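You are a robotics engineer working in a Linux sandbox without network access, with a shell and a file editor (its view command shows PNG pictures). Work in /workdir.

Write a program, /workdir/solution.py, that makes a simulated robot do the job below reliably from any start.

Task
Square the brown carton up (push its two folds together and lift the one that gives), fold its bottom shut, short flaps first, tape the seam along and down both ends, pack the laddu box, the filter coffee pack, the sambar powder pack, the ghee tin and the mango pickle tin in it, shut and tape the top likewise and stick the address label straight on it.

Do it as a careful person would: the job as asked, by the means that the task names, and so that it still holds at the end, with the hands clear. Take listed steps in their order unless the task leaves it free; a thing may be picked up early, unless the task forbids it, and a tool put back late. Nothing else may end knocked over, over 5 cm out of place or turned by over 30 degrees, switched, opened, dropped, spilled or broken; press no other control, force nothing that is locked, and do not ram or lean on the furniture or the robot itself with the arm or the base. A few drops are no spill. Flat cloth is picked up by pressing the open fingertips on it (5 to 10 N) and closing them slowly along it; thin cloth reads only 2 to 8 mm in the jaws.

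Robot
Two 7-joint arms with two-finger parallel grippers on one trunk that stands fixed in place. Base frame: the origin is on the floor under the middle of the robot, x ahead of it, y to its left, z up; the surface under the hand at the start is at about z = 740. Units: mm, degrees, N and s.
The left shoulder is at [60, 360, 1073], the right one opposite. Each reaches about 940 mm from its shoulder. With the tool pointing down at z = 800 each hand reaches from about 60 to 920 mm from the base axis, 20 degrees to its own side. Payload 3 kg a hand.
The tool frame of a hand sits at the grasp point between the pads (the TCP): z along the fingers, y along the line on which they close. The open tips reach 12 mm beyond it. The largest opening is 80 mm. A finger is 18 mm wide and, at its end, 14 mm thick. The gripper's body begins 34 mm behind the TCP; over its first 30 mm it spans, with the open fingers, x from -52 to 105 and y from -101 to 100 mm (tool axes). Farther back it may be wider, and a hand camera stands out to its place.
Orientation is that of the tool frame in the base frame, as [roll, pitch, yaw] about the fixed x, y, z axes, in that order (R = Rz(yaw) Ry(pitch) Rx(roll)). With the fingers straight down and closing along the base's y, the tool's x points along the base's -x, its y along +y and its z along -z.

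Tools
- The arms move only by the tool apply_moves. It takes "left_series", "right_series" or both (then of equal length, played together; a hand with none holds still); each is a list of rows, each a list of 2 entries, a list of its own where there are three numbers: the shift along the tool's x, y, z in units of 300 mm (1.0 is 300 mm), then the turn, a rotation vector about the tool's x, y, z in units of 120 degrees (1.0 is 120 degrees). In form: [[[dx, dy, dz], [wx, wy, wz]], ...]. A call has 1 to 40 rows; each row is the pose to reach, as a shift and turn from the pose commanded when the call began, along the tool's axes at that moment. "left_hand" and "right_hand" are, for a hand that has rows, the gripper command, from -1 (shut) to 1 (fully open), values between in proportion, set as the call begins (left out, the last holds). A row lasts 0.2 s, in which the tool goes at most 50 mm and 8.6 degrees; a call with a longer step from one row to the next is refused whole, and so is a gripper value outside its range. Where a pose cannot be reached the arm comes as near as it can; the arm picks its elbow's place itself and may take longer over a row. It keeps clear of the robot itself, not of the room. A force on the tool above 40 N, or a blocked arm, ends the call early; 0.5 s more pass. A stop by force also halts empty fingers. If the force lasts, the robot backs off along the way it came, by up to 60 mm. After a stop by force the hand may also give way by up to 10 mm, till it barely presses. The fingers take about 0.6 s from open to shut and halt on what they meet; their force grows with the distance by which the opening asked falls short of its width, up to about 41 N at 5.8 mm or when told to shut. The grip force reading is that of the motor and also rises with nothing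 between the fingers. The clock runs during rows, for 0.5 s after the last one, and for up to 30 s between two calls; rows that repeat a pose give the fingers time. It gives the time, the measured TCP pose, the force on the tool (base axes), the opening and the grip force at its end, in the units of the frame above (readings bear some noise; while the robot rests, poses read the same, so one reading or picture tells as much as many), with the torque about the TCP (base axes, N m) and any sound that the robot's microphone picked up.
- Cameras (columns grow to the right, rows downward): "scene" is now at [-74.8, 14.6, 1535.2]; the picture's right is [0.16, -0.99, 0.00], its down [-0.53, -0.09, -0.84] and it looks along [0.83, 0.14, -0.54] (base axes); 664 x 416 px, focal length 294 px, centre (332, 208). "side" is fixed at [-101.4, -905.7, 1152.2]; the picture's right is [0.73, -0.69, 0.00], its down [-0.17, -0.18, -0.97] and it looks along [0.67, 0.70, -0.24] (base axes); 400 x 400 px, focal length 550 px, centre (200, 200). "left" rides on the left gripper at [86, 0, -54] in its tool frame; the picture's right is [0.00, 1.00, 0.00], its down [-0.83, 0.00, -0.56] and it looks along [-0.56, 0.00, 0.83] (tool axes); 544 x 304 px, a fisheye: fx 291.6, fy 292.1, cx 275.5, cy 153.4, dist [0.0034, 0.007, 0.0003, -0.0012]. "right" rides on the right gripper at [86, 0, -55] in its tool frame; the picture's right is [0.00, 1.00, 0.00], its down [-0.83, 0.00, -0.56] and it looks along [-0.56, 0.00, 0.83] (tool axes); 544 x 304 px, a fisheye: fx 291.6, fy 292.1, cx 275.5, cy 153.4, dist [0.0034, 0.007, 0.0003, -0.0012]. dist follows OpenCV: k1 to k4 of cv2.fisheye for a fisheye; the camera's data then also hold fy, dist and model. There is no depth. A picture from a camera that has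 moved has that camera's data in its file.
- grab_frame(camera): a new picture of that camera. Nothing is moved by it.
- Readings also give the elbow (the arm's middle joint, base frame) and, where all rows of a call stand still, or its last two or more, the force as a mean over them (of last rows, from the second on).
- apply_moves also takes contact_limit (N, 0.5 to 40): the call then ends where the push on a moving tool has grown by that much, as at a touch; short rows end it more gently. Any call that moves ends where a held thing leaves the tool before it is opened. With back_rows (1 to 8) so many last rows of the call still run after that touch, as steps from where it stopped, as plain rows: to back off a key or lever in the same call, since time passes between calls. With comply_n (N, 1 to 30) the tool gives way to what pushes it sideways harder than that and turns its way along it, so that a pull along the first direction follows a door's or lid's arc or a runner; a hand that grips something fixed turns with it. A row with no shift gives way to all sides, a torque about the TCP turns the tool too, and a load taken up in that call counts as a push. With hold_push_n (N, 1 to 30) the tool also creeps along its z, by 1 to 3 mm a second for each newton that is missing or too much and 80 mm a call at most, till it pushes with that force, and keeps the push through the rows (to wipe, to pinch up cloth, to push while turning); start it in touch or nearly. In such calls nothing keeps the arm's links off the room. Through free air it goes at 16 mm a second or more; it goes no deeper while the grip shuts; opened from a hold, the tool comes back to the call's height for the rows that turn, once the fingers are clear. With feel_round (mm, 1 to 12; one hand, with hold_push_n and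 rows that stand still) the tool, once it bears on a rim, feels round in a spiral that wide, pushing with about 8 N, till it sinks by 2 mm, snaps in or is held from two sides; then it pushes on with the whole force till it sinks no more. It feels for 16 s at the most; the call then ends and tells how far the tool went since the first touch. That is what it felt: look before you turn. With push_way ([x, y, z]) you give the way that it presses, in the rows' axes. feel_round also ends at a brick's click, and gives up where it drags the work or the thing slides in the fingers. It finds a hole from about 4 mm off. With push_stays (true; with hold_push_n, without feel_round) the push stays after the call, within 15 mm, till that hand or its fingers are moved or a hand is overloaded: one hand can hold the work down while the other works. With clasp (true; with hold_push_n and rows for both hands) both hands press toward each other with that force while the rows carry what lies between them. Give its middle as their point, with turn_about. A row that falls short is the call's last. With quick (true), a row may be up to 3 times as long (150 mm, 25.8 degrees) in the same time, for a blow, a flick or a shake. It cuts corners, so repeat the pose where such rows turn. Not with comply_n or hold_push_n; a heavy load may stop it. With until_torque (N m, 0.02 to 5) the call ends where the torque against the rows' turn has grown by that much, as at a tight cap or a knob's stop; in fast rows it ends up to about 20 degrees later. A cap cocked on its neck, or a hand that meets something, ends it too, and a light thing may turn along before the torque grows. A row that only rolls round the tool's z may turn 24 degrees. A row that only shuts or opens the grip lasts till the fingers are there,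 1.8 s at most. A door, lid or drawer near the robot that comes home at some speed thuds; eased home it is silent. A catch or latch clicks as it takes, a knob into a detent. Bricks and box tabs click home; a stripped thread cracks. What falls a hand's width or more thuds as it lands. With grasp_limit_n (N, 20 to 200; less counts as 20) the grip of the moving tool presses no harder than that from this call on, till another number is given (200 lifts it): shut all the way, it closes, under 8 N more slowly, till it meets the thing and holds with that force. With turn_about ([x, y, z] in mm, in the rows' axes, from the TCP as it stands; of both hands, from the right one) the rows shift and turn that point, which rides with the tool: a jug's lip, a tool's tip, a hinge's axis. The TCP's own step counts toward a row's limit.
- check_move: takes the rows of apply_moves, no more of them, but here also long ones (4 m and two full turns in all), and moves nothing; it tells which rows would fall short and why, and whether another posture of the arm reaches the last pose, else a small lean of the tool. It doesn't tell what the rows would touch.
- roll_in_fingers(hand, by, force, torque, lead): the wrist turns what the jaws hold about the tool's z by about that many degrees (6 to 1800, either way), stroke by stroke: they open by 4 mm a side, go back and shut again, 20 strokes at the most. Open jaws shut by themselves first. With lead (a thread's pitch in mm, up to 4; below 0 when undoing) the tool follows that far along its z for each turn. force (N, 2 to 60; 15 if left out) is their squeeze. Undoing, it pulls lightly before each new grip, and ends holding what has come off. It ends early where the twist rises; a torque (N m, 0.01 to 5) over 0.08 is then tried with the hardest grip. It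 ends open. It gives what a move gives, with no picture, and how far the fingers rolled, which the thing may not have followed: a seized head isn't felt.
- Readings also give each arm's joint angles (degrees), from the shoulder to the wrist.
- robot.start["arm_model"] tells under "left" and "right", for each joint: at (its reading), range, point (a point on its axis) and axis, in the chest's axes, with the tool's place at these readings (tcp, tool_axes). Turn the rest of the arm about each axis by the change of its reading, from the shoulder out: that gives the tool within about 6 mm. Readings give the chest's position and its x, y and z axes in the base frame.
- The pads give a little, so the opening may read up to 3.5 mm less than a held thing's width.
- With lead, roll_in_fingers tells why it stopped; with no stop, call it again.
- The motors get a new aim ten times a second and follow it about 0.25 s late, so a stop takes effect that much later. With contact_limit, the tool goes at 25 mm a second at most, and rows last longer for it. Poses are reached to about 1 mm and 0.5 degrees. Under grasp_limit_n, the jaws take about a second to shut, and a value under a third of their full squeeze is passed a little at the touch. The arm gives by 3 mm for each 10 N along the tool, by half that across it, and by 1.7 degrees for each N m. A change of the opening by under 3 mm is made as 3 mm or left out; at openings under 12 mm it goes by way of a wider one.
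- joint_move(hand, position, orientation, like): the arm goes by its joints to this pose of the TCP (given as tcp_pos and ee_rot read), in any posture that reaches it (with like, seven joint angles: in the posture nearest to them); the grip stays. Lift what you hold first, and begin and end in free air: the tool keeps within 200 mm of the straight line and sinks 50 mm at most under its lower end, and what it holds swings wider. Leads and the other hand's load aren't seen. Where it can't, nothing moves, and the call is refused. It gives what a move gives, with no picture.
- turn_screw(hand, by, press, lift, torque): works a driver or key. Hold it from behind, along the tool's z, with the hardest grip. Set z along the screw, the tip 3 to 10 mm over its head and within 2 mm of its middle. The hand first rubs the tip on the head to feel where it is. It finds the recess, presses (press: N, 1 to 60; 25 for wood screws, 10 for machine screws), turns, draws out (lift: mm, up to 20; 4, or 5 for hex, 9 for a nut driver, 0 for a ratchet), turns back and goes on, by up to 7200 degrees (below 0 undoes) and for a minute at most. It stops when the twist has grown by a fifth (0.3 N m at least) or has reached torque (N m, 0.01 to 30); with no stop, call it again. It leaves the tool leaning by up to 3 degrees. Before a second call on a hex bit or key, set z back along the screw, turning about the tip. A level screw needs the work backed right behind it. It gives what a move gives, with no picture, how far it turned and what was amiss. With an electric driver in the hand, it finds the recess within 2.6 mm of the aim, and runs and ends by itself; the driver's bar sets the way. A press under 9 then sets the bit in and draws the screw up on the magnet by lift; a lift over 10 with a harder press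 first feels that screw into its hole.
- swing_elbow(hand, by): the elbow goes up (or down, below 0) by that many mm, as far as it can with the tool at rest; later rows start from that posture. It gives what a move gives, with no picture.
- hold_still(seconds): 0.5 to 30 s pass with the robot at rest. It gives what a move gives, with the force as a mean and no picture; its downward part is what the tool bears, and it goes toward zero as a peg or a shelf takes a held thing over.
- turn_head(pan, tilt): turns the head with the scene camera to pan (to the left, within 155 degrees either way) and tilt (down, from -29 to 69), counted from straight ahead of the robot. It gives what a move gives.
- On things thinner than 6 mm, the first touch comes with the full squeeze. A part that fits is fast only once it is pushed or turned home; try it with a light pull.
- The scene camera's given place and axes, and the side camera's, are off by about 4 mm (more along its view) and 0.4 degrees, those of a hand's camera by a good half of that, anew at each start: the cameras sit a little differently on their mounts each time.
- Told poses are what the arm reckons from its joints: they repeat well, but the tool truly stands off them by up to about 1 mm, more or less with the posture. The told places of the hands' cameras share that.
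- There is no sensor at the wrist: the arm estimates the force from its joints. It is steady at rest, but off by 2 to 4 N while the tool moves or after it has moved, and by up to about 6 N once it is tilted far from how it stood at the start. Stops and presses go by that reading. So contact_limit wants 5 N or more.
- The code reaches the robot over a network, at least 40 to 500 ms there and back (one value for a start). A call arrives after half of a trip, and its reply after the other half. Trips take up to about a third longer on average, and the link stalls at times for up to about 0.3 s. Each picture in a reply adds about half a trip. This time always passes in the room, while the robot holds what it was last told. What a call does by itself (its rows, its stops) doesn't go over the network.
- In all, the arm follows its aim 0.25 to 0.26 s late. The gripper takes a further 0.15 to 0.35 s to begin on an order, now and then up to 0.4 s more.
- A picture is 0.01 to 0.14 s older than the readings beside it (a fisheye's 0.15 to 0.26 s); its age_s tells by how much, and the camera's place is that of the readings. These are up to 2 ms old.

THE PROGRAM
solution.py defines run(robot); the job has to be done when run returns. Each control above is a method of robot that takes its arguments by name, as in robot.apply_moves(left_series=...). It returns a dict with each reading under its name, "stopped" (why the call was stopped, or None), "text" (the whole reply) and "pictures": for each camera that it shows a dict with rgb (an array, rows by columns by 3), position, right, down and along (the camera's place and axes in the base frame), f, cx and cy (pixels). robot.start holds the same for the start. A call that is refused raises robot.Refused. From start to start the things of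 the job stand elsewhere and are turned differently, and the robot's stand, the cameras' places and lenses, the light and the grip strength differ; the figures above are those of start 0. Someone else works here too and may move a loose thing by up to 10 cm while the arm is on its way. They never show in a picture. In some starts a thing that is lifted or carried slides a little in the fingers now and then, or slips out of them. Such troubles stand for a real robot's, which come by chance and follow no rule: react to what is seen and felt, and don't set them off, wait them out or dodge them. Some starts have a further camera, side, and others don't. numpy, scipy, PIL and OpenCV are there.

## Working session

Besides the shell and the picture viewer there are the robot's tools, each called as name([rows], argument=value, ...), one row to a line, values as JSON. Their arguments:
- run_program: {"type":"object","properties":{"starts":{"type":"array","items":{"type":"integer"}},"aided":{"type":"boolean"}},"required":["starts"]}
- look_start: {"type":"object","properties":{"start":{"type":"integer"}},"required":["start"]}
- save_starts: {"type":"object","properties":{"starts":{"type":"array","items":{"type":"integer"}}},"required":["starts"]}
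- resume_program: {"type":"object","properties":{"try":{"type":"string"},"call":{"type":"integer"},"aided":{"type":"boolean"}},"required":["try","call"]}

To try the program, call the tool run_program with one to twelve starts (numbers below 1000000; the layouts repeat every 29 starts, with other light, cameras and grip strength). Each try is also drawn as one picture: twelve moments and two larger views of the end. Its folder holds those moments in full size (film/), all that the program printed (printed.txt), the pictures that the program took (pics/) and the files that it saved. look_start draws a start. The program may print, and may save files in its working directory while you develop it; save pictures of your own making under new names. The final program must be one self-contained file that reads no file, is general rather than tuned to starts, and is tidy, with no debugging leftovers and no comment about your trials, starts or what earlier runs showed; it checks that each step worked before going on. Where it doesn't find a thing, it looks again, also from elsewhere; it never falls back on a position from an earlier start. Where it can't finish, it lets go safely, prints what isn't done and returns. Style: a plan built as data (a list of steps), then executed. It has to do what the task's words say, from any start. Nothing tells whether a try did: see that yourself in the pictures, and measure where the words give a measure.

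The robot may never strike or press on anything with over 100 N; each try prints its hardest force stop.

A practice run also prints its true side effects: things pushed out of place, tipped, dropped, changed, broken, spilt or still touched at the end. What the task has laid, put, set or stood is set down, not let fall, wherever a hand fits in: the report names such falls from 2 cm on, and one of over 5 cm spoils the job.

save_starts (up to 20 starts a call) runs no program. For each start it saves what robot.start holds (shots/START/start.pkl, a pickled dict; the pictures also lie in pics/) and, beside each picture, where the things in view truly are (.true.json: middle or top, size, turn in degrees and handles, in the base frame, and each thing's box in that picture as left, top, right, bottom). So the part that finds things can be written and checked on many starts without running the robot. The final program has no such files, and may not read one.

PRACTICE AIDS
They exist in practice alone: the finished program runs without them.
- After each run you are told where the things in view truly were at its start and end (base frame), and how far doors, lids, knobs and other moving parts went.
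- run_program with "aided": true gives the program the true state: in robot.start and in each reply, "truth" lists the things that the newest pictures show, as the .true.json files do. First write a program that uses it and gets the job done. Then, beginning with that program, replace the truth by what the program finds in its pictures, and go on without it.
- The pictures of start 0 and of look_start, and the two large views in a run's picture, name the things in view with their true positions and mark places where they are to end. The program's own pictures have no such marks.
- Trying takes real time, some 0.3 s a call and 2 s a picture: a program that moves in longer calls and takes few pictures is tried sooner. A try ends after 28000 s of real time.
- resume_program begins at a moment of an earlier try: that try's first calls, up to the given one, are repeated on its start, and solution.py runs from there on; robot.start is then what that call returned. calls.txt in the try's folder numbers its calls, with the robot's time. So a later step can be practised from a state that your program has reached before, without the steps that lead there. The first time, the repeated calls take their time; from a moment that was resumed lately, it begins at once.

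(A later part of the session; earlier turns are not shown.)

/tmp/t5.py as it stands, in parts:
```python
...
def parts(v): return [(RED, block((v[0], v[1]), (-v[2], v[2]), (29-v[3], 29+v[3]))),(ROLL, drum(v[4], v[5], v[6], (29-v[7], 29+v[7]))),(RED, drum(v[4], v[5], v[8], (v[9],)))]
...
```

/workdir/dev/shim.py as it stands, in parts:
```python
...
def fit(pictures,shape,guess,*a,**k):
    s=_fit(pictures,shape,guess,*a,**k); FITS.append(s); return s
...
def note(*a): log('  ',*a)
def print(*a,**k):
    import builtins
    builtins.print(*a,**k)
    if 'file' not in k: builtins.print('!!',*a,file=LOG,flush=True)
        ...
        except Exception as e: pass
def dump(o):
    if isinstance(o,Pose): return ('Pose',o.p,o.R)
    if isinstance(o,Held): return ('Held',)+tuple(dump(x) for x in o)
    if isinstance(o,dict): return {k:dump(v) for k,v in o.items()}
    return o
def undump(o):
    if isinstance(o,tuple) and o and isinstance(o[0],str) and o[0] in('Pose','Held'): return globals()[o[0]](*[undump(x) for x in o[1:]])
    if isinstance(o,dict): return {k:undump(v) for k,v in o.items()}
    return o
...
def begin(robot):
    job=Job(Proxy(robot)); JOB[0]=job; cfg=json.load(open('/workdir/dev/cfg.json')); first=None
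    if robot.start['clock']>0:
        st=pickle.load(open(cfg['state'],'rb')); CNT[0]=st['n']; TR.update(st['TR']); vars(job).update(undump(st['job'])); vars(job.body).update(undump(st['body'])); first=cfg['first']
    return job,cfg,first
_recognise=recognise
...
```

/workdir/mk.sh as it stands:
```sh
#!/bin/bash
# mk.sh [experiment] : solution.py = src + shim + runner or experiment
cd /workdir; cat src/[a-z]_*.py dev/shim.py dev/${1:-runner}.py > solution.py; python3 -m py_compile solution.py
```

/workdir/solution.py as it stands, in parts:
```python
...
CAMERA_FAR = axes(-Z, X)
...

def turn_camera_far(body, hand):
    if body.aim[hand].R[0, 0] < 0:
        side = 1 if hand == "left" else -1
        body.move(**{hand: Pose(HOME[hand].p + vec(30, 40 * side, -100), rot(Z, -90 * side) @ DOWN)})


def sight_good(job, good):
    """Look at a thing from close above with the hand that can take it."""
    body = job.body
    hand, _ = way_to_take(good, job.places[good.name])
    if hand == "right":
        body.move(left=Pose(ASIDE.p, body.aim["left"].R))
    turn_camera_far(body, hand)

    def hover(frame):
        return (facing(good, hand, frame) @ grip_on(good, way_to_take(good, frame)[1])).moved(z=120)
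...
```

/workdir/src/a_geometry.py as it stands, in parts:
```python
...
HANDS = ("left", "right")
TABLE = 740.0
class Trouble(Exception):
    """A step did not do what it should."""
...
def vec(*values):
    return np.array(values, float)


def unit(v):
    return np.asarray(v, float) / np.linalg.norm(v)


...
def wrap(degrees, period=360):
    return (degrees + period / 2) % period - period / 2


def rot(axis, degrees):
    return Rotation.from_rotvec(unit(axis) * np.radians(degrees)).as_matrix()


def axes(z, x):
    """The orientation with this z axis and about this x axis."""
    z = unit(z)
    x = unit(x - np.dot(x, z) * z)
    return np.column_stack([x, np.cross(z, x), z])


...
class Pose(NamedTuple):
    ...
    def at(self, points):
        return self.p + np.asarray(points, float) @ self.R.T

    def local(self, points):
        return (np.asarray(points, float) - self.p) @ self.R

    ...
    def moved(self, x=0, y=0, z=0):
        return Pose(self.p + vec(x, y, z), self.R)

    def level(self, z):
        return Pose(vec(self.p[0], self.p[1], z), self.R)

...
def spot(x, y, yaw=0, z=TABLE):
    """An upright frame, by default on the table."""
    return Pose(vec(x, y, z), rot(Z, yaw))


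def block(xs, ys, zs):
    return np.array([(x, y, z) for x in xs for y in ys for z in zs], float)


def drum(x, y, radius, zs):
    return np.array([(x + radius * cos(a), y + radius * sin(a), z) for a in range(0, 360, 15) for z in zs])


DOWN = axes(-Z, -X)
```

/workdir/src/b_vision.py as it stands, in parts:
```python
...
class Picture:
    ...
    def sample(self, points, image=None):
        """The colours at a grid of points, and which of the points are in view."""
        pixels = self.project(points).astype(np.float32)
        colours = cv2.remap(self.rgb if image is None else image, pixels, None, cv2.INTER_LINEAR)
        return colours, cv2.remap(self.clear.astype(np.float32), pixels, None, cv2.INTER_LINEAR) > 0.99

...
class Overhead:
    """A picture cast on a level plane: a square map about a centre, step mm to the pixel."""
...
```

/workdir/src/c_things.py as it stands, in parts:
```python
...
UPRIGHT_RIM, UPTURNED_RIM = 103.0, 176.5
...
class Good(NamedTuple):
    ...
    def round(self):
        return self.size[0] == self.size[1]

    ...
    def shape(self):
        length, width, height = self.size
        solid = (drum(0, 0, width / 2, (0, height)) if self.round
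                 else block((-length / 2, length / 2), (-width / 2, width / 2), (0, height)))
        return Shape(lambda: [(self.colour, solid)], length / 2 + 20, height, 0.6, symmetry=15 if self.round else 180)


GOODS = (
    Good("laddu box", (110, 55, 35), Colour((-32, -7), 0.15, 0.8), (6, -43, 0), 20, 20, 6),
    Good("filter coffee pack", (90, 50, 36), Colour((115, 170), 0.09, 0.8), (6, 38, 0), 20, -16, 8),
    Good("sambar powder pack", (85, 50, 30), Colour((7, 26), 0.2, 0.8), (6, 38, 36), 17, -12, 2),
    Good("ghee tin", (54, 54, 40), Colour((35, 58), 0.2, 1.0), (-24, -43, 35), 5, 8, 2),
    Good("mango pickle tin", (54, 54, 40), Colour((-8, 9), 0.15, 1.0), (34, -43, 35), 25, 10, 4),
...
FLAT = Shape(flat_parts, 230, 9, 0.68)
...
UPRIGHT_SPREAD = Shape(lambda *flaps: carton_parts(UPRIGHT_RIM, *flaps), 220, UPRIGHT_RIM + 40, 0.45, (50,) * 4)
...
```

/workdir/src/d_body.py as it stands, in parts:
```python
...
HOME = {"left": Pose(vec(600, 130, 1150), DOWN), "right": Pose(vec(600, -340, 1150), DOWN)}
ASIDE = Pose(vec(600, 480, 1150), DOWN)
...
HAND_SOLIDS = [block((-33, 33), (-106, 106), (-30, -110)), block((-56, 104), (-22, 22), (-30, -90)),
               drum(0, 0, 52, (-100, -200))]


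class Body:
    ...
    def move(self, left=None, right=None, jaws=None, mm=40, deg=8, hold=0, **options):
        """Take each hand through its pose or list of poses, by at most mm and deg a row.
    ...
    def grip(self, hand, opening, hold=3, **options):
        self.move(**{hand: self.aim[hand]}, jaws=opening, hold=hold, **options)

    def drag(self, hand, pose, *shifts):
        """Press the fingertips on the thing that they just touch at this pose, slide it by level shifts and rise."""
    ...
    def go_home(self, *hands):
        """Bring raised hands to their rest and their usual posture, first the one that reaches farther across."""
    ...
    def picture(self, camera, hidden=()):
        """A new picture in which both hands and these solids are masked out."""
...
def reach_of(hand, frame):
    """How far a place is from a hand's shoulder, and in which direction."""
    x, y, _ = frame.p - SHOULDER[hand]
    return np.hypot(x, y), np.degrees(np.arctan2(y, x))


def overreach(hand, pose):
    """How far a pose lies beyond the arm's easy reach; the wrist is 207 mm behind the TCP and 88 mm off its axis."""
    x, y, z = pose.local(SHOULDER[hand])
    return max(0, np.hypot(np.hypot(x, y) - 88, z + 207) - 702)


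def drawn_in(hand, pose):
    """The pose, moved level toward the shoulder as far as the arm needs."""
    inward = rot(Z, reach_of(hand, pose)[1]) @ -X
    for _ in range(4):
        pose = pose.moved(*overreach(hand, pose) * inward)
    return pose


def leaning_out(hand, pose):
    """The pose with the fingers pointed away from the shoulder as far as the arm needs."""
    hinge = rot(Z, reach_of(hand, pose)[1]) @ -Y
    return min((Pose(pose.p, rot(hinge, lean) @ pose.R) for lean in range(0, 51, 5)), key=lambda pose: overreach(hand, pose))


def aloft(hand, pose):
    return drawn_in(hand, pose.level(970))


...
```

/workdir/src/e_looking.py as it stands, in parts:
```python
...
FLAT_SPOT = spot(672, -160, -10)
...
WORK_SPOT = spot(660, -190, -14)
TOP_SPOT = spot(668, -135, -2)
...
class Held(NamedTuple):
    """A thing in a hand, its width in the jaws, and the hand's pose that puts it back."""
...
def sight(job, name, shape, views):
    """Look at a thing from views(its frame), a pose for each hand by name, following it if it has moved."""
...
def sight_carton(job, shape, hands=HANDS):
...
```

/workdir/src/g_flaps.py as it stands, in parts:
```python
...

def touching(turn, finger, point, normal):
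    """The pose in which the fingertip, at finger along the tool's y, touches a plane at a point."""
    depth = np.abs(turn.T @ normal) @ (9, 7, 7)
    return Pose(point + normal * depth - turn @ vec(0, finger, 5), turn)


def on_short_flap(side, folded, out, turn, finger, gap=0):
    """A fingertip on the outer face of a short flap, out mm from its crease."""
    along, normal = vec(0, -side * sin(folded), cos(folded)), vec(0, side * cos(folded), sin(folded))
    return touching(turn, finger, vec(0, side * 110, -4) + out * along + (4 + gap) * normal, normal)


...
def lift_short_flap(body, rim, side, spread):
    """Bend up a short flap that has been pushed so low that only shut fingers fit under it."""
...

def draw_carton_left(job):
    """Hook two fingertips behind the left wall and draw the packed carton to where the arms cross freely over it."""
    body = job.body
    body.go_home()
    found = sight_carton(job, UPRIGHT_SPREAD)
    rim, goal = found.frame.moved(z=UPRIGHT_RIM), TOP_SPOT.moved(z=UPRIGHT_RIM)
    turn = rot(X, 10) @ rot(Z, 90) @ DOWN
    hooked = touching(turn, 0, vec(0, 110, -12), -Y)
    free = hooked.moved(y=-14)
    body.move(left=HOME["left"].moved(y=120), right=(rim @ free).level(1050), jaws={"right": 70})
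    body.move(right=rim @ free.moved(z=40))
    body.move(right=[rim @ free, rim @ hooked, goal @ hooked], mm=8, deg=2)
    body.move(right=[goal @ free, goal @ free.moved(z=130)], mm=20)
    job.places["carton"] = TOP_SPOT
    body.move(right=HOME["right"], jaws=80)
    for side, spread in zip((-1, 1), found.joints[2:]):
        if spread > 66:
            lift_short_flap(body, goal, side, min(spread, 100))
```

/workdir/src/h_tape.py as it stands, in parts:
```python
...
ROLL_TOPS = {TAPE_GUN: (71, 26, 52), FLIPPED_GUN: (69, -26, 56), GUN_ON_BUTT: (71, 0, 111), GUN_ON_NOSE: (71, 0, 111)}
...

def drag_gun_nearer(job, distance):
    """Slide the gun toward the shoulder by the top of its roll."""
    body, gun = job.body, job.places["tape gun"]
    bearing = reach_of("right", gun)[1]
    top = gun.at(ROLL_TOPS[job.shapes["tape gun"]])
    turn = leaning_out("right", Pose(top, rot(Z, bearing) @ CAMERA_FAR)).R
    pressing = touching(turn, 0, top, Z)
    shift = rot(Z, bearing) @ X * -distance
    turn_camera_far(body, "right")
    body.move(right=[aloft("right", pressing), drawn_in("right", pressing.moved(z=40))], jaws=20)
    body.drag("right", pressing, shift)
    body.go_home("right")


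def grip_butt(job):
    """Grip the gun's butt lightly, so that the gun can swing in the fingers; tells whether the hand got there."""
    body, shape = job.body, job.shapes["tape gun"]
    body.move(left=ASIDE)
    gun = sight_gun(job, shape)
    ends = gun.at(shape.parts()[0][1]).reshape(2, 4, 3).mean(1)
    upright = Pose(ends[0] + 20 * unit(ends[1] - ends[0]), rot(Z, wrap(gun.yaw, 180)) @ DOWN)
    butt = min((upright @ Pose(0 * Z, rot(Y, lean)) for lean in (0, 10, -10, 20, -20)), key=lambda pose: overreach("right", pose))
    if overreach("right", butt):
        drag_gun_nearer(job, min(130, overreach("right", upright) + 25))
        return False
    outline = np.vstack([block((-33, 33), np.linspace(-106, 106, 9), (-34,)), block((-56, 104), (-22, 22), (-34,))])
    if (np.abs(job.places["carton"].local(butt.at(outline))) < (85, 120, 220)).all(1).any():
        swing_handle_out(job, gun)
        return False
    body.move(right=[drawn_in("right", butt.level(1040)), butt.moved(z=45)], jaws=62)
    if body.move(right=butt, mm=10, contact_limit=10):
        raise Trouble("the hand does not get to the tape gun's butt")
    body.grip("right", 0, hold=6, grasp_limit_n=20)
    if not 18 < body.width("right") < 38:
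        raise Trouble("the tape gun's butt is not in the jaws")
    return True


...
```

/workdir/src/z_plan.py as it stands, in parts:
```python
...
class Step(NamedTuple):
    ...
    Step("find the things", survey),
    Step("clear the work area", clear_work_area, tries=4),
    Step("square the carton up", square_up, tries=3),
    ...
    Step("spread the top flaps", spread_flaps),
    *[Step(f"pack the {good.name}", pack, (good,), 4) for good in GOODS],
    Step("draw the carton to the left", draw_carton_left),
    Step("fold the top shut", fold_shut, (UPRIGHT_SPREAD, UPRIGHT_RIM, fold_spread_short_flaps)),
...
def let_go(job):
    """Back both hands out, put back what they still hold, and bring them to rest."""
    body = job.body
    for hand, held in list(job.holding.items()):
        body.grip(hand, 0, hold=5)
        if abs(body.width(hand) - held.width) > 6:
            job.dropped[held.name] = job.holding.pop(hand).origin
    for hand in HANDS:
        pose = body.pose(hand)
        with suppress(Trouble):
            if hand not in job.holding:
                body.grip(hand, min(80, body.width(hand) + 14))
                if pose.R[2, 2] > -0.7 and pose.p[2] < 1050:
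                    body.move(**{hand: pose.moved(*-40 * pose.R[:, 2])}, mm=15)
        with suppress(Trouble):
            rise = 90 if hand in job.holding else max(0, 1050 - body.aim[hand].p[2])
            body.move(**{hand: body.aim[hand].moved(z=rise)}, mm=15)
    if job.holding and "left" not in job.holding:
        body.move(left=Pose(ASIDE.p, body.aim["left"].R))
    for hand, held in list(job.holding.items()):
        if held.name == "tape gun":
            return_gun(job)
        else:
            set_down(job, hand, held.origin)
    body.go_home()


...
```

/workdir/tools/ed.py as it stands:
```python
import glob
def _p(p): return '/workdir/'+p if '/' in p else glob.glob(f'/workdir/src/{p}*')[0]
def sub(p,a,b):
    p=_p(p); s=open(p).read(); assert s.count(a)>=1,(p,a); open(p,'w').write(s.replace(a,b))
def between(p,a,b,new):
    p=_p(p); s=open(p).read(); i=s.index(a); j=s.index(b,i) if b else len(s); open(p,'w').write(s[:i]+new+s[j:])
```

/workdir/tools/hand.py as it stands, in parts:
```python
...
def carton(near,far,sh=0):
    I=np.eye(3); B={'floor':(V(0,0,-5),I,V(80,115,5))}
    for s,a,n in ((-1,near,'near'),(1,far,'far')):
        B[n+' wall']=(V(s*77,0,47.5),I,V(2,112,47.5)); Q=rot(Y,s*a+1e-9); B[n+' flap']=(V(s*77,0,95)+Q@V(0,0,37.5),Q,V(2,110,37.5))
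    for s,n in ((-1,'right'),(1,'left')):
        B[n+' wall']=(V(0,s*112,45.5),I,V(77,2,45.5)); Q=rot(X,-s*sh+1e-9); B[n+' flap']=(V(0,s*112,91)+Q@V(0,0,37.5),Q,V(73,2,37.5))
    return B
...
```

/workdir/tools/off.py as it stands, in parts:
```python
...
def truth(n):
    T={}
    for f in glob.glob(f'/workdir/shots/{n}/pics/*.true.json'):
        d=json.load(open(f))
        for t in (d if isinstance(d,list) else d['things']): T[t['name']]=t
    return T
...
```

```bash
cd /workdir; cat > src/i_goods.py <<'E'

# --------------------------------------------------------------------- goods

OVER_PARKING = Pose(vec(650, 230, 1080), rot(Y, -20) @ CAMERA_FAR)
BITE = 3
LANES = ((FLAT_SPOT, 48, 225), (FLAT_SPOT, 140, 200), (WORK_SPOT, 70, 245))  # frame, half width, extent to the left


class Way(NamedTuple):
    """A way to take a thing: the hand, its lean, and its pose in the base frame."""
    hand: str
    lean: float
    pose: Pose


def grip_on(good, lean):
    """The hand's pose in the frame of a thing that it holds by its top."""
    return Pose(vec(0, 0, good.size[2] - BITE), rot(Y, -lean) @ CAMERA_FAR)


def grip_at(good, frame, hand, lean):
    """The hand's pose on a thing, turned as far as its shape or the wrist's range asks."""
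    heading = reach_of(hand, frame)[1]
    turn = 5 if good.round else max(-16, wrap(frame.yaw - heading - 55, 180) + 55)
    return spot(*frame.p[:2], heading + turn) @ grip_on(good, lean)


def way_to_take(good, frame):
    """The first way that reaches the thing: with the left hand and the lean for packing it, if that will do."""
    ways = [Way(hand, lean, grip_at(good, frame, hand, lean)) for hand in HANDS for lean in range(good.lean, 46, 5)]
    return min(ways, key=lambda way: overreach(way.hand, way.pose))


def is_in_reach(good, frame):
    return not overreach("left", grip_at(good, frame, "left", good.lean))


def is_handy(good, frame):
    """Whether the thing stands clear of the work, where the left hand can take it to pack it."""
    outline = frame.at(good.shape.parts()[0][1])
    in_the_way = any(abs(x) < half_width and y < extent
                     for lane, half_width, extent in LANES for x, y, _ in lane.local(outline))
    return not in_the_way and WORK_SPOT.local(frame.p)[1] > 270 and is_in_reach(good, frame)


def way_out(job, pose):
    """The shift to the left that takes a hand's pose clear of the carton's spread flaps."""
    floor = job.places["carton"]
    for distance in range(0, 250, 10):
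        x, y, _ = np.abs(floor.local(pose.at(HAND_OUTLINE)) + distance * Y).T
        if job.shapes["carton"] is not UPRIGHT_SPREAD or not np.any((x < 85) & (y < 165) | (x < 132) & (y < 118)):
            break
    return distance * floor.R[:, 1]


def sight_good(job, good):
    """Look at a thing from close above with the hand that can take it."""
    body = job.body
    hand = way_to_take(good, job.places[good.name]).hand
    if hand == "right":
        body.move(left=Pose(ASIDE.p, body.aim["left"].R))
    turn_camera_far(body, hand)

    def hover(frame):
        pose = grip_at(good, frame, hand, way_to_take(good, frame).lean)
        return pose.moved(*way_out(job, pose)).moved(z=120)

    body.move(**{hand: aloft(hand, hover(job.places[good.name]))}, jaws=80)
    return sight(job, good.name, good.shape, lambda frame: {hand: hover(frame)}).frame


def drag_from_carton(job, top, shift):
    """Reach under the flap with the hand's narrow side, and drag a thing out; the overshoot clears its neighbours."""
    body, away = job.body, unit(shift)
    turn = leaning_out("left", Pose(top, job.places["carton"].R @ rot(X, -15) @ rot(Z, -90) @ DOWN)).R
    pressing = touching(turn, 0, top + 8 * away, Z)
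    outside = pressing.moved(*shift).moved(z=20)
    body.move(left=[aloft("left", outside), outside], jaws=14)
    body.move(left=pressing.moved(z=20), mm=12)
    body.drag("left", pressing, shift + 45 * away, shift + 12 * away)


def get_at(job, good):
    """Sight a thing, and drag it while the open hand cannot get round it."""
    body = job.body
    for _ in range(4):
        frame = sight_good(job, good)
        hand, _, pose = way_to_take(good, frame)
        top, shift = frame.at(good.size[2] * Z), way_out(job, pose)
        if shift.any():
            drag_from_carton(job, top, shift)
            job.places[good.name] = frame.moved(*shift)
        elif overreach(hand, pose) > 10:
            drag_nearer(body, hand, top, overreach(hand, pose) + 25)
        elif good.name in job.missed:
            job.missed.remove(good.name)
            pressing = touching(pose.R, 0, top, Z)
            shifts = [distance * pose.R[:, 1] for distance in (28, -28, 0)]
            body.move(**{hand: pressing.moved(z=20)}, jaws=14)
            body.drag(hand, pressing, *[shift + way_out(job, pose.moved(*shift)) for shift in shifts])
        else:
            return
    raise Trouble(f"the hand cannot get at the {good.name}")


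def take(job, good):
    """Grip the thing that has just been sighted; tells the way."""
    body, frame = job.body, job.places[good.name]
    hand, _, pose = way = way_to_take(good, frame)
    job.missed.add(good.name)
    body.move(**{hand: [pose.moved(z=60), pose.moved(z=25)]}, jaws=good.size[1] + 22)
    if body.move(**{hand: pose}, mm=10, contact_limit=8):
        raise Trouble(f"the fingers do not get round the {good.name}")
    body.grip(hand, 0, hold=6, grasp_limit_n=20)
    if not -5 < body.width(hand) - good.size[1] < 2:
        raise Trouble(f"the {good.name} is not square in the jaws")
    gripped = fit([body.picture(hand)], good.shape, frame, 60, 0.5)
    note('gripped', frame.local(gripped.frame.p), round(gripped.match, 2), round(gripped.seen, 2))
    if gripped.match < 0.5 or np.linalg.norm(gripped.frame.p - frame.p) > 11:
        raise Trouble(f"the {good.name} is not gripped by its middle")
    job.missed.remove(good.name)
    job.dropped.pop(good.name, None)
    job.holding[hand] = Held(good.name, body.width(hand), pose)
    return way


def set_down(job, hand, pose):
    """Lower the held thing to a pose, or until it touches, let go and rise."""
    body = job.body
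    body.move(**{hand: [aloft(hand, pose), drawn_in(hand, pose.moved(z=130)), pose.moved(z=50)]}, mm=25)
    body.move(**{hand: pose}, mm=6, contact_limit=6)
    body.grip(hand, job.holding.pop(hand).width + 11)
    body.move(**{hand: [pose.moved(z=60), drawn_in(hand, pose.moved(z=130)), aloft(hand, pose)]}, mm=20)


def carry(job, hand, pose):
    origin = job.holding[hand].origin
    job.body.move(**{hand: [origin.moved(z=60), aloft(hand, origin)]}, mm=25)
    set_down(job, hand, pose)


def free_place(job, good):
    """The nearest bare patch of table on which the thing would be handy."""
    body, frame = job.body, job.places[good.name]
    hand, lean, _ = way_to_take(good, frame)
    turn_camera_far(body, "left")
    body.move(left=[body.aim["left"].level(1000), OVER_PARKING], jaws=80)
    view = Overhead(body.picture("left"), vec(680, 230, TABLE), 280, 4.0)
    _, saturation, value = cv2.split(cv2.medianBlur(view.hsv, 3))
    bare = (view.seen & (saturation < 0.2) & (value > 0.45) & (value < 1.5)).astype(np.uint8)
    bare |= cv2.dilate(view.outline([frame.at(good.shape.parts()[0][1])]), np.ones((7, 7))) & view.seen
    for finger_room in (64, 52):
        footprint = np.ones((round((good.size[1] + finger_room) / view.step), round((good.size[0] + 28) / view.step)))
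        points = view.points[cv2.erode(bare, footprint, borderValue=0) > 0]
        for point in sorted(points, key=lambda point: np.linalg.norm(point - frame.p)):
            place = spot(*point[:2], -12)
            if (540 < reach_of("left", place)[0] < 785 and is_handy(good, place.moved(y=-12))
                    and not overreach(hand, grip_at(good, place, hand, lean))):
                return place
    raise Trouble(f"there is no free place for the {good.name}")


def park(job, good):
    """Move a thing that is in the way, or too far off to be packed, to a handy place."""
    place = free_place(job, good)
    get_at(job, good)
    hand, lean, _ = take(job, good)
    carry(job, hand, grip_at(good, place, hand, lean))
    job.places[good.name] = place
    if hand == "right":
        job.body.go_home("right")
    get_at(job, good)


def clear_work_area(job):
    awkward = [good for good in GOODS if not is_handy(good, job.places[good.name])]
    for good in sorted(awkward, key=lambda good: way_to_take(good, job.places[good.name]).hand == "left"):
        park(job, good)
    if awkward:
        job.body.move(left=job.body.aim["left"].level(1000))
        job.body.go_home()


def lies_packed(job, good, floor):
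    """Whether the left camera sees the thing's top at its place in the carton."""
    length, width, height = good.size
    top = block(np.linspace(-0.3, 0.3, 9) * length, np.linspace(-0.3, 0.3, 9) * width, (height,)) + good.place
    colours, seen = job.body.picture("left").sample(floor.at(top)[None])
    share = good.colour._replace(saturation=0.3, white=0).share(cv2.cvtColor(colours, cv2.COLOR_RGB2HSV))
    return seen.any() and share[seen].mean() > 0.35


def fell_into_place(job, good):
    body = job.body
    floor = sight_carton(job, UPRIGHT_SPREAD).frame.moved(z=9)
    body.move(right=HOME["right"].moved(y=-80))
    turn_camera_far(body, "left")
    body.move(left=aloft("left", floor @ Pose(vec(*good.place), np.eye(3)) @ grip_on(good, good.lean)), jaws=80)
    return lies_packed(job, good, floor)


def is_pushed_off(job):
    return WORK_SPOT.p[1] - job.places["carton"].p[1] > 20


def pack(job, good):
    body = job.body
    if job.dropped.pop(good.name, None) and fell_into_place(job, good):
        return
    if is_pushed_off(job):
        draw_carton(job, WORK_SPOT.moved(y=5))
    get_at(job, good)
    if not is_in_reach(good, job.places[good.name]):
        park(job, good)
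    hand, lean, _ = take(job, good)
    floor = sight_carton(job, UPRIGHT_SPREAD, ["right"]).frame.moved(z=9)
    body.move(right=HOME["right"].moved(y=-80))
    if is_pushed_off(job):
        raise Trouble("the carton has been pushed out of reach")
    low_edge = vec(0, np.sign(good.slant) * good.size[1] / 2, 0)
    turn = rot(X, -good.slant)
    slanted = Pose(vec(*good.place) + good.lift * Z + low_edge - turn @ low_edge, turn)
    carry(job, hand, floor @ slanted @ grip_on(good, lean))
    body.grip(hand, 80)
    if not lies_packed(job, good, floor):
        raise Trouble(f"the {good.name} is not at its place in the carton")
E
cat > /tmp/e1.py <<'E'
exec(open('/workdir/tools/ed.py').read())
sub('a_geo','DOWN = axes(-Z, -X)\n','DOWN = axes(-Z, -X)  # the fingers down, the hand\'s camera toward the robot\nCAMERA_FAR = axes(-Z, X)\n')
sub('d_body','''               drum(0, 0, 52, (-100, -200))]
''','''               drum(0, 0, 52, (-100, -200))]
HAND_OUTLINE = np.vstack([block((-33, 33), np.linspace(-106, 106, 9), (-34,)), block((-56, 70, 104), (-22, 22), (-34,))])
''')
sub('h_tape','''    outline = np.vstack([block((-33, 33), np.linspace(-106, 106, 9), (-34,)), block((-56, 104), (-22, 22), (-34,))])
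    if (np.abs(job.places["carton"].local(butt.at(outline)))''','''    if (np.abs(job.places["carton"].local(butt.at(HAND_OUTLINE)))''')
between('h_tape','def drag_gun_nearer','def grip_butt','')
sub('h_tape','''        drag_gun_nearer(job, min(130, overreach("right", upright) + 25))
''','''        drag_nearer(body, "right", gun.at(ROLL_TOPS[shape]), min(130, overreach("right", upright) + 25))
''')
s=open('/workdir/src/g_flaps.py').read(); i=s.index('def touching'); j=s.index('def on_short_flap'); t=s[i:j]
open('/workdir/src/g_flaps.py','w').write(s[:i]+s[j:])
open('/workdir/src/d_body.py','a').write('\n\n'+t+'''def turn_camera_far(body, hand):
    """Roll the hand the way that its wrist allows."""
    if body.aim[hand].R[0, 0] < 0:
        side = 1 if hand == "left" else -1
        body.move(**{hand: Pose(HOME[hand].p + vec(30, 40 * side, -100), rot(Z, -90 * side) @ DOWN)})


def drag_nearer(body, hand, top, distance):
    """Slide a thing toward the shoulder by a point on its top."""
    outward = rot(Z, reach_of(hand, Pose(top, DOWN))[1])
    pressing = touching(leaning_out(hand, Pose(top, outward @ CAMERA_FAR)).R, 0, top, Z)
    turn_camera_far(body, hand)
    body.move(**{hand: [aloft(hand, pressing), drawn_in(hand, pressing.moved(z=40))]}, jaws=20)
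    body.drag(hand, pressing, outward @ X * -distance)
''')
between('g_flaps','def draw_carton_left',None,'''def draw_carton(job, place):
    """Hook two fingertips behind the left wall and draw the open carton to a place on its left."""
    body = job.body
    body.go_home()
    found = sight_carton(job, UPRIGHT_SPREAD)
    rim, goal = found.frame.moved(z=UPRIGHT_RIM), place.moved(z=UPRIGHT_RIM)
    turn = rot(X, 10) @ rot(Z, 90) @ DOWN
    hooked = touching(turn, 0, vec(0, 110, -12), -Y)
    free = hooked.moved(y=-14)
    body.move(left=HOME["left"].moved(y=120), right=(rim @ free).level(1050), jaws={"right": 70})
    body.move(right=rim @ free.moved(z=40))
    body.move(right=[rim @ free, rim @ hooked, goal @ hooked], mm=8, deg=2)
    body.move(right=[goal @ free, goal @ free.moved(z=130)], mm=20)
    job.places["carton"] = place
    body.move(right=HOME["right"], jaws=80)
    return found.joints


def ready_top(job):
    """Bring the packed carton to where the arms cross freely over it, with no short flap hanging low."""
    for side, spread in zip((-1, 1), draw_carton(job, TOP_SPOT)[2:]):
        if spread > 66:
            lift_short_flap(job.body, TOP_SPOT.moved(z=UPRIGHT_RIM), side, min(spread, 100))
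''')
sub('z_plan','Step("draw the carton to the left", draw_carton_left)','Step("draw the carton to the left", ready_top)')
sub('z_plan','pack, (good,), 4)','pack, (good,), 6)')
sub('z_plan','clear_work_area, tries=4','clear_work_area, tries=6')
sub('z_plan','body.move(**{hand: body.aim[hand].moved(z=rise)}, mm=15)','body.move(**{hand: drawn_in(hand, body.aim[hand].moved(z=rise))}, mm=15)')
sub('dev/shim.py','''def dump(o):
''','''def dump(o):
    if isinstance(o,Shape): return ('Shape',([k for k,v in globals().items() if v is o]+[None])[0])
''')
sub('dev/shim.py','''def undump(o):
''','''def undump(o):
    if isinstance(o,tuple) and o and isinstance(o[0],str) and o[0]=='Shape': return globals().get(o[1])
''')
sub('dev/shim.py',"first=cfg['first']\n","first=cfg['first']; job.shapes.setdefault('carton',UPRIGHT_SPREAD if 'pack' in first else FLAT)\n")
E
python3 /tmp/e1.py; ./mk.sh; python3 - <<'P'
exec(open('/workdir/tools/off.py').read())
for dx,dy in ((0,0),(12,-5),(12,-20),(0,-20)):
    floor=WORK_SPOT.moved(dx,dy,9); o=[]
    for good in GOODS:
        low_edge = vec(0, np.sign(good.slant) * good.size[1] / 2, 0); turn = rot(X, -good.slant)
        P=floor@Pose(vec(*good.place) + good.lift * Z + low_edge - turn @ low_edge, turn)@grip_on(good,good.lean)
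        o.append((round(overreach('left',P)),round(overreach('left',P.moved(z=130))),round(np.linalg.norm((aloft('left',P).p-P.p)[:2]))))
    print(dx,dy,o)
class J: places={'carton':WORK_SPOT}; shapes={'carton':UPRIGHT_SPREAD}
for n in range(16):
    T=truth(n); o=[]
    for g in GOODS:
        if g.name not in T: continue
        t=T[g.name]; F=spot(*t['centre'][:2],t['yaw']); w=way_to_take(g,F)
        if not is_handy(g,F) or way_out(J,w.pose).any(): o.append((g.name[:3],is_handy(g,F),w.hand,w.lean,round(overreach(w.hand,w.pose)),round(np.linalg.norm(way_out(J,w.pose)))))
    print(n,o)
P
```

```text
0 0 [(0, 0, 0), (0, 0, 0), (0, 0, 0), (0, 0, 0), (0, 0, 0)]
12 -5 [(0, 0, 0), (1, 0, 0), (0, 0, 0), (7, 9, 10), (7, 1, 2)]
12 -20 [(0, 0, 0), (12, 5, 9), (9, 7, 9), (17, 19, 21), (18, 12, 12)]
0 -20 [(0, 0, 0), (4, 0, 0), (0, 0, 1), (9, 11, 12), (9, 3, 4)]
0 [('man', False, 'left', 35, 0, 0)]
1 []
2 []
3 []
4 [('fil', False, 'left', 20, 0, 30), ('ghe', np.False_, 'left', 10, 0, 10), ('man', False, 'left', 30, 0, 0)]
5 [('sam', False, 'left', 22, 0, 0), ('man', False, 'left', 45, 2, 0)]
6 []
7 []
8 []
9 []
10 []
11 []
12 []
13 [('lad', False, 'left', 20, 0, 80), ('fil', False, 'left', 20, 0, 190), ('ghe', False, 'left', 15, 0, 140), ('man', np.False_, 'right', 45, 12, 0)]
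14 []
15 []
```

```bash
cd /workdir; wc -l src/*; cat src/a_geometry.py src/b_vision.py
```

```text
  116 src/a_geometry.py
  191 src/b_vision.py
  101 src/c_things.py
  183 src/d_body.py
   88 src/e_looking.py
  137 src/f_carton.py
  193 src/g_flaps.py
  273 src/h_tape.py
  226 src/i_goods.py
   90 src/j_label.py
   87 src/z_plan.py
 1685 total
"""Square a flat carton up, tape its bottom, pack it, tape its top and label it.

Lengths are in mm, angles in degrees. PLAN, near the end, lists the steps.
"""
from contextlib import suppress
from typing import NamedTuple

import cv2
import numpy as np
from scipy.optimize import minimize
from scipy.spatial.transform import Rotation

# ------------------------------------------------------------------ geometry

X, Y, Z = np.eye(3)
HANDS = ("left", "right")
TABLE = 740.0


class Trouble(Exception):
    """A step did not do what it should."""


class Lost(Trouble):
    """A thing is not where it was last seen."""

    def __init__(self, name, shape):
        super().__init__(f"the {name} is not to be seen at its place")
        self.sought = {name: [shape]}


def vec(*values):
    return np.array(values, float)


def unit(v):
    return np.asarray(v, float) / np.linalg.norm(v)


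def sin(degrees):
    return np.sin(np.radians(degrees))


def cos(degrees):
    return np.cos(np.radians(degrees))


def wrap(degrees, period=360):
    return (degrees + period / 2) % period - period / 2


def rot(axis, degrees):
    return Rotation.from_rotvec(unit(axis) * np.radians(degrees)).as_matrix()


def axes(z, x):
    """The orientation with this z axis and about this x axis."""
    z = unit(z)
    x = unit(x - np.dot(x, z) * z)
    return np.column_stack([x, np.cross(z, x), z])


def turn_between(a, b):
    """The rotation vector, in degrees and in the axes of a, that leads from a to b."""
    return np.degrees(Rotation.from_matrix(a.T @ b).as_rotvec())


class Pose(NamedTuple):
    p: np.ndarray
    R: np.ndarray

    def __matmul__(self, other):
        return Pose(self.at(other.p), self.R @ other.R)

    def at(self, points):
        return self.p + np.asarray(points, float) @ self.R.T

    def local(self, points):
        return (np.asarray(points, float) - self.p) @ self.R

    def inverse(self):
        return Pose(-self.p @ self.R, self.R.T)

    def moved(self, x=0, y=0, z=0):
        return Pose(self.p + vec(x, y, z), self.R)

    def level(self, z):
        return Pose(vec(self.p[0], self.p[1], z), self.R)

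    def towards(self, other, share):
        turn = np.radians(turn_between(self.R, other.R)) * share
        return Pose(self.p + (other.p - self.p) * share, self.R @ Rotation.from_rotvec(turn).as_matrix())

    def gap(self, other):
        return np.linalg.norm(self.p - other.p), np.linalg.norm(turn_between(self.R, other.R))

    @property
    def yaw(self):
        return np.degrees(np.arctan2(self.R[1, 0], self.R[0, 0]))


def spot(x, y, yaw=0, z=TABLE):
    """An upright frame, by default on the table."""
    return Pose(vec(x, y, z), rot(Z, yaw))


def block(xs, ys, zs):
    return np.array([(x, y, z) for x in xs for y in ys for z in zs], float)


def drum(x, y, radius, zs):
    return np.array([(x + radius * cos(a), y + radius * sin(a), z) for a in range(0, 360, 15) for z in zs])


DOWN = axes(-Z, -X)  # the fingers down, the hand's camera toward the robot
CAMERA_FAR = axes(-Z, X)

# -------------------------------------------------------------------- vision


def ramp(value, low, high):
    return np.clip((value - low) / (high - low), 0, 1)


class Colour(NamedTuple):
    """A range of hues with a least saturation; with white, very bright grey counts too."""
    hues: tuple
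    saturation: float
    white: float = 0.0

    def share(self, hsv):
        hue, saturation, value = cv2.split(hsv)
        low, high = self.hues
        inside = (high - low) / 2 - np.abs(wrap(hue - (low + high) / 2))
        tinted = ramp(inside, -4, 4) * ramp(saturation / self.saturation, 0.5, 1.5) * ramp(value, 0.12, 0.25)
        return np.maximum(tinted, self.white * ramp(value, 1.4, 2.0) * ramp(saturation, 0.4, 0.25))


CARD = Colour((25, 38), 0.2)
RED = Colour((-9, 9), 0.15)
ROLL = Colour((-9, 36), 0.2)
PAPER = Colour((0, -20), 1.0, white=1.0)


class Picture:
    """A camera's picture, scaled so that the table is grey with a brightness of 1."""

    def __init__(self, data, hidden=(), grey=None):
        self.eye = np.array(data["position"], float)
        self.axes = np.array([data["right"], data["down"], data["along"]], float)
        self.focal = vec(data["f"], data.get("fy", data["f"]))
        self.middle = vec(data["cx"], data["cy"])
        self.dist = data["dist"] if data.get("model") == "fisheye" else None
        rgb = np.asarray(data["rgb"], np.float32)
        self.clear = np.ones(rgb.shape[:2], np.uint8)
        for solid in hidden:
            if ((solid - self.eye) @ self.axes[2]).min() > 0:
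                cv2.fillConvexPoly(self.clear, cv2.convexHull(self.project(solid).astype(np.int32)), 0)
        self.grey = self.table_colour(rgb) if grey is None else grey
        self.rgb = rgb / self.grey

    def project(self, points):
        local = (points - self.eye) @ self.axes.T
        radius = np.hypot(local[..., 0], local[..., 1]) + 1e-9
        angle = np.arctan2(radius, local[..., 2])
        if self.dist is None:
            stretch = np.tan(np.minimum(angle, 1.5))
        else:
            stretch = angle * np.polyval([*self.dist[::-1], 1], angle ** 2)
        return self.middle + self.focal * local[..., :2] * (stretch / radius)[..., None]

    def sample(self, points, image=None):
        """The colours at a grid of points, and which of the points are in view."""
        pixels = self.project(points).astype(np.float32)
        colours = cv2.remap(self.rgb if image is None else image, pixels, None, cv2.INTER_LINEAR)
        return colours, cv2.remap(self.clear.astype(np.float32), pixels, None, cv2.INTER_LINEAR) > 0.99

    def table_colour(self, rgb):
        colours, seen = self.sample(block(range(580, 1000, 6), range(-600, 300, 6), [TABLE])[None], rgb)
        logs = np.log(colours[seen] + 1)
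        tints = logs - logs.mean(1, keepdims=True)
        alike = np.ones(len(logs), bool)
        for width in (0.2, 0.1, 0.06):
            alike = np.linalg.norm(tints - np.median(tints[alike], 0), axis=1) < width
        return np.exp(np.median(tints[alike], 0) + np.median(logs[alike])).astype(np.float32)


class Overhead:
    """A picture cast on a level plane: a square map about a centre, step mm to the pixel."""

    def __init__(self, picture, centre, reach, step):
        self.eye, self.step = picture.eye, step
        self.corner = centre - vec(reach, reach, 0)
        ticks = np.arange(0, 2 * reach, step)
        self.points = self.corner + np.dstack([*np.meshgrid(ticks, ticks), np.zeros((len(ticks),) * 2)])
        rgb, self.seen = picture.sample(self.points)
        self.hsv = cv2.cvtColor(rgb, cv2.COLOR_RGB2HSV)

    def outline(self, solids):
        """The mask of the pixels that these convex solids cover."""
        mask = np.zeros(self.seen.shape, np.uint8)
        for solid in solids:
            rays = solid - self.eye
            cast = self.eye + rays * ((self.corner[2] - self.eye[2]) / np.minimum(rays[:, 2:], -20))
            pixels = np.round((cast - self.corner)[:, :2] / self.step * 16).astype(np.int32)
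            cv2.fillConvexPoly(mask, cv2.convexHull(pixels), 1, shift=4)
        return mask


class Shape(NamedTuple):
    """How a thing looks: parts(*joints) lists its convex solids, each with its colour."""
    parts: object
    reach: float
    height: float
    least_match: float
    joints: tuple = ()
    symmetry: float = 180


class Sighting(NamedTuple):
    frame: Pose
    joints: tuple
    match: float
    seen: float
    pictures: list


def climb(score, start, steps):
    """Maximise score, starting anew with ever smaller steps."""
    best = np.array(start, float)
    for size in (1, -0.4, 0.15):
        simplex = np.vstack([np.zeros(len(best)), np.eye(len(best)) * size])
        options = {"initial_simplex": simplex, "xatol": abs(size) / 12, "fatol": np.inf}
        best = best + steps * minimize(lambda shift: -score(best + steps * shift), simplex[0],
                                       method="Nelder-Mead", options=options).x
    return best


def fit(pictures, shape, guess, margin=40, step=1.0):
    """Slide, turn and bend the shape from a guess until its outline best covers its colours."""
    centre = guess.at(vec(0, 0, shape.height))
    maps = [Overhead(picture, centre, shape.reach + margin, step) for picture in pictures]
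    colours = {colour for colour, _ in shape.parts(*shape.joints)}
    print_size = np.ones((2 * round(2 / step) + 1,) * 2)
    evidence = [(view, colour, (2 * cv2.morphologyEx(colour.share(view.hsv), cv2.MORPH_CLOSE, print_size) - 1) * view.seen)
                for view in maps for colour in colours]

    def masks(values):
        frame, parts = spot(*values[:3], guess.p[2]), shape.parts(*values[3:])
        for view, colour, votes in evidence:
            yield view, votes, view.outline([frame.at(solid) for own, solid in parts if own == colour])

    def score(values):
        return sum(float(votes[mask > 0].sum()) for _, votes, mask in masks(values))

    stride = 8 * step
    values = climb(score, [*guess.p[:2], guess.yaw, *shape.joints],
                   vec(stride, stride, min(8, 60 * stride / shape.reach), *[12] * len(shape.joints)))
    inner, outer, seen = [], [], []
    blur, band = (np.ones((2 * round(width / step) + 1,) * 2, np.uint8) for width in (4, 11))
    for view, votes, mask in masks(values):
        inner.append(votes[(mask > 0) & view.seen])
        outer.append(votes[(cv2.dilate(mask, band) > cv2.dilate(mask, blur)) & view.seen])
        seen.append(len(inner[-1]) / max(1, mask.sum()))
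    inner, outer = np.concatenate(inner), np.concatenate(outer)
    match = (inner.mean() - outer.mean()) / 2 if len(inner) and len(outer) else 0.0
    seen = np.reshape(seen, (len(maps), -1)).min(1).max()
    return Sighting(spot(*values[:3], guess.p[2]), tuple(values[3:]), match, seen, pictures)


def patches(picture, shape):
    """Frames on the table under the patches of the shape's first colour, the largest first."""
    colour, solid = shape.parts(*shape.joints)[0]
    one_way = shape.symmetry == 360
    view = Overhead(picture, vec(780, -150, TABLE + shape.height), 680, 2.0)
    on_table = view.seen & (np.abs(view.points[..., 0] - 770) < 260)
    share = (colour if colour == PAPER else colour._replace(white=0)).share(view.hsv)
    mask = cv2.morphologyEx(((share > 0.5) & on_table).astype(np.uint8), cv2.MORPH_CLOSE, np.ones((3, 3)))
    mask = cv2.morphologyEx(mask, cv2.MORPH_OPEN, np.ones((4, 4)))
    contours = cv2.findContours(mask, cv2.RETR_EXTERNAL, cv2.CHAIN_APPROX_SIMPLE)[0]
    found = []
    for contour in sorted(contours, key=cv2.contourArea, reverse=True):
        middle, _, yaw = cv2.minAreaRect(contour)
        if 0.04 < cv2.contourArea(contour) * (view.step / shape.reach) ** 2 < 5:
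            found.append([spot(*(view.corner[:2] + vec(*middle) * view.step), yaw + turn)
                          @ spot(-solid[:, 0].mean() * one_way, 0, 0, 0) for turn in range(0, 180 + 180 * one_way, 90)])
    return sum(found[:4], [])


def recognise(pictures, shape, guess=None):
    """The sighting of the shape near the guess, or else anywhere on the table; None if there is none."""
    fine = float(np.clip(shape.reach / 200, 0.5, 1))

    def best_of(seeds):
        rough = [fit(pictures, shape, seed, 110, 3 * fine) for seed in seeds]
        if rough:
            best = max(rough, key=lambda found: found.match * min(1, found.seen / 0.8))
            found = fit(pictures, shape._replace(joints=best.joints), best.frame, 30, fine)
            if found.match > shape.least_match and found.seen > 0.5:
                return found._replace(frame=spot(*found.frame.p[:2], wrap(found.frame.yaw, shape.symmetry),
                                                 found.frame.p[2]))
        return None

    if guess is not None and (found := best_of([guess])):
        if np.linalg.norm(found.frame.p - guess.p) < 30 and abs(wrap(found.frame.yaw - guess.yaw, shape.symmetry)) < 20:
            return found
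    return best_of([guess] * (guess is not None) + [seed for picture in pictures for seed in patches(picture, shape)])
```

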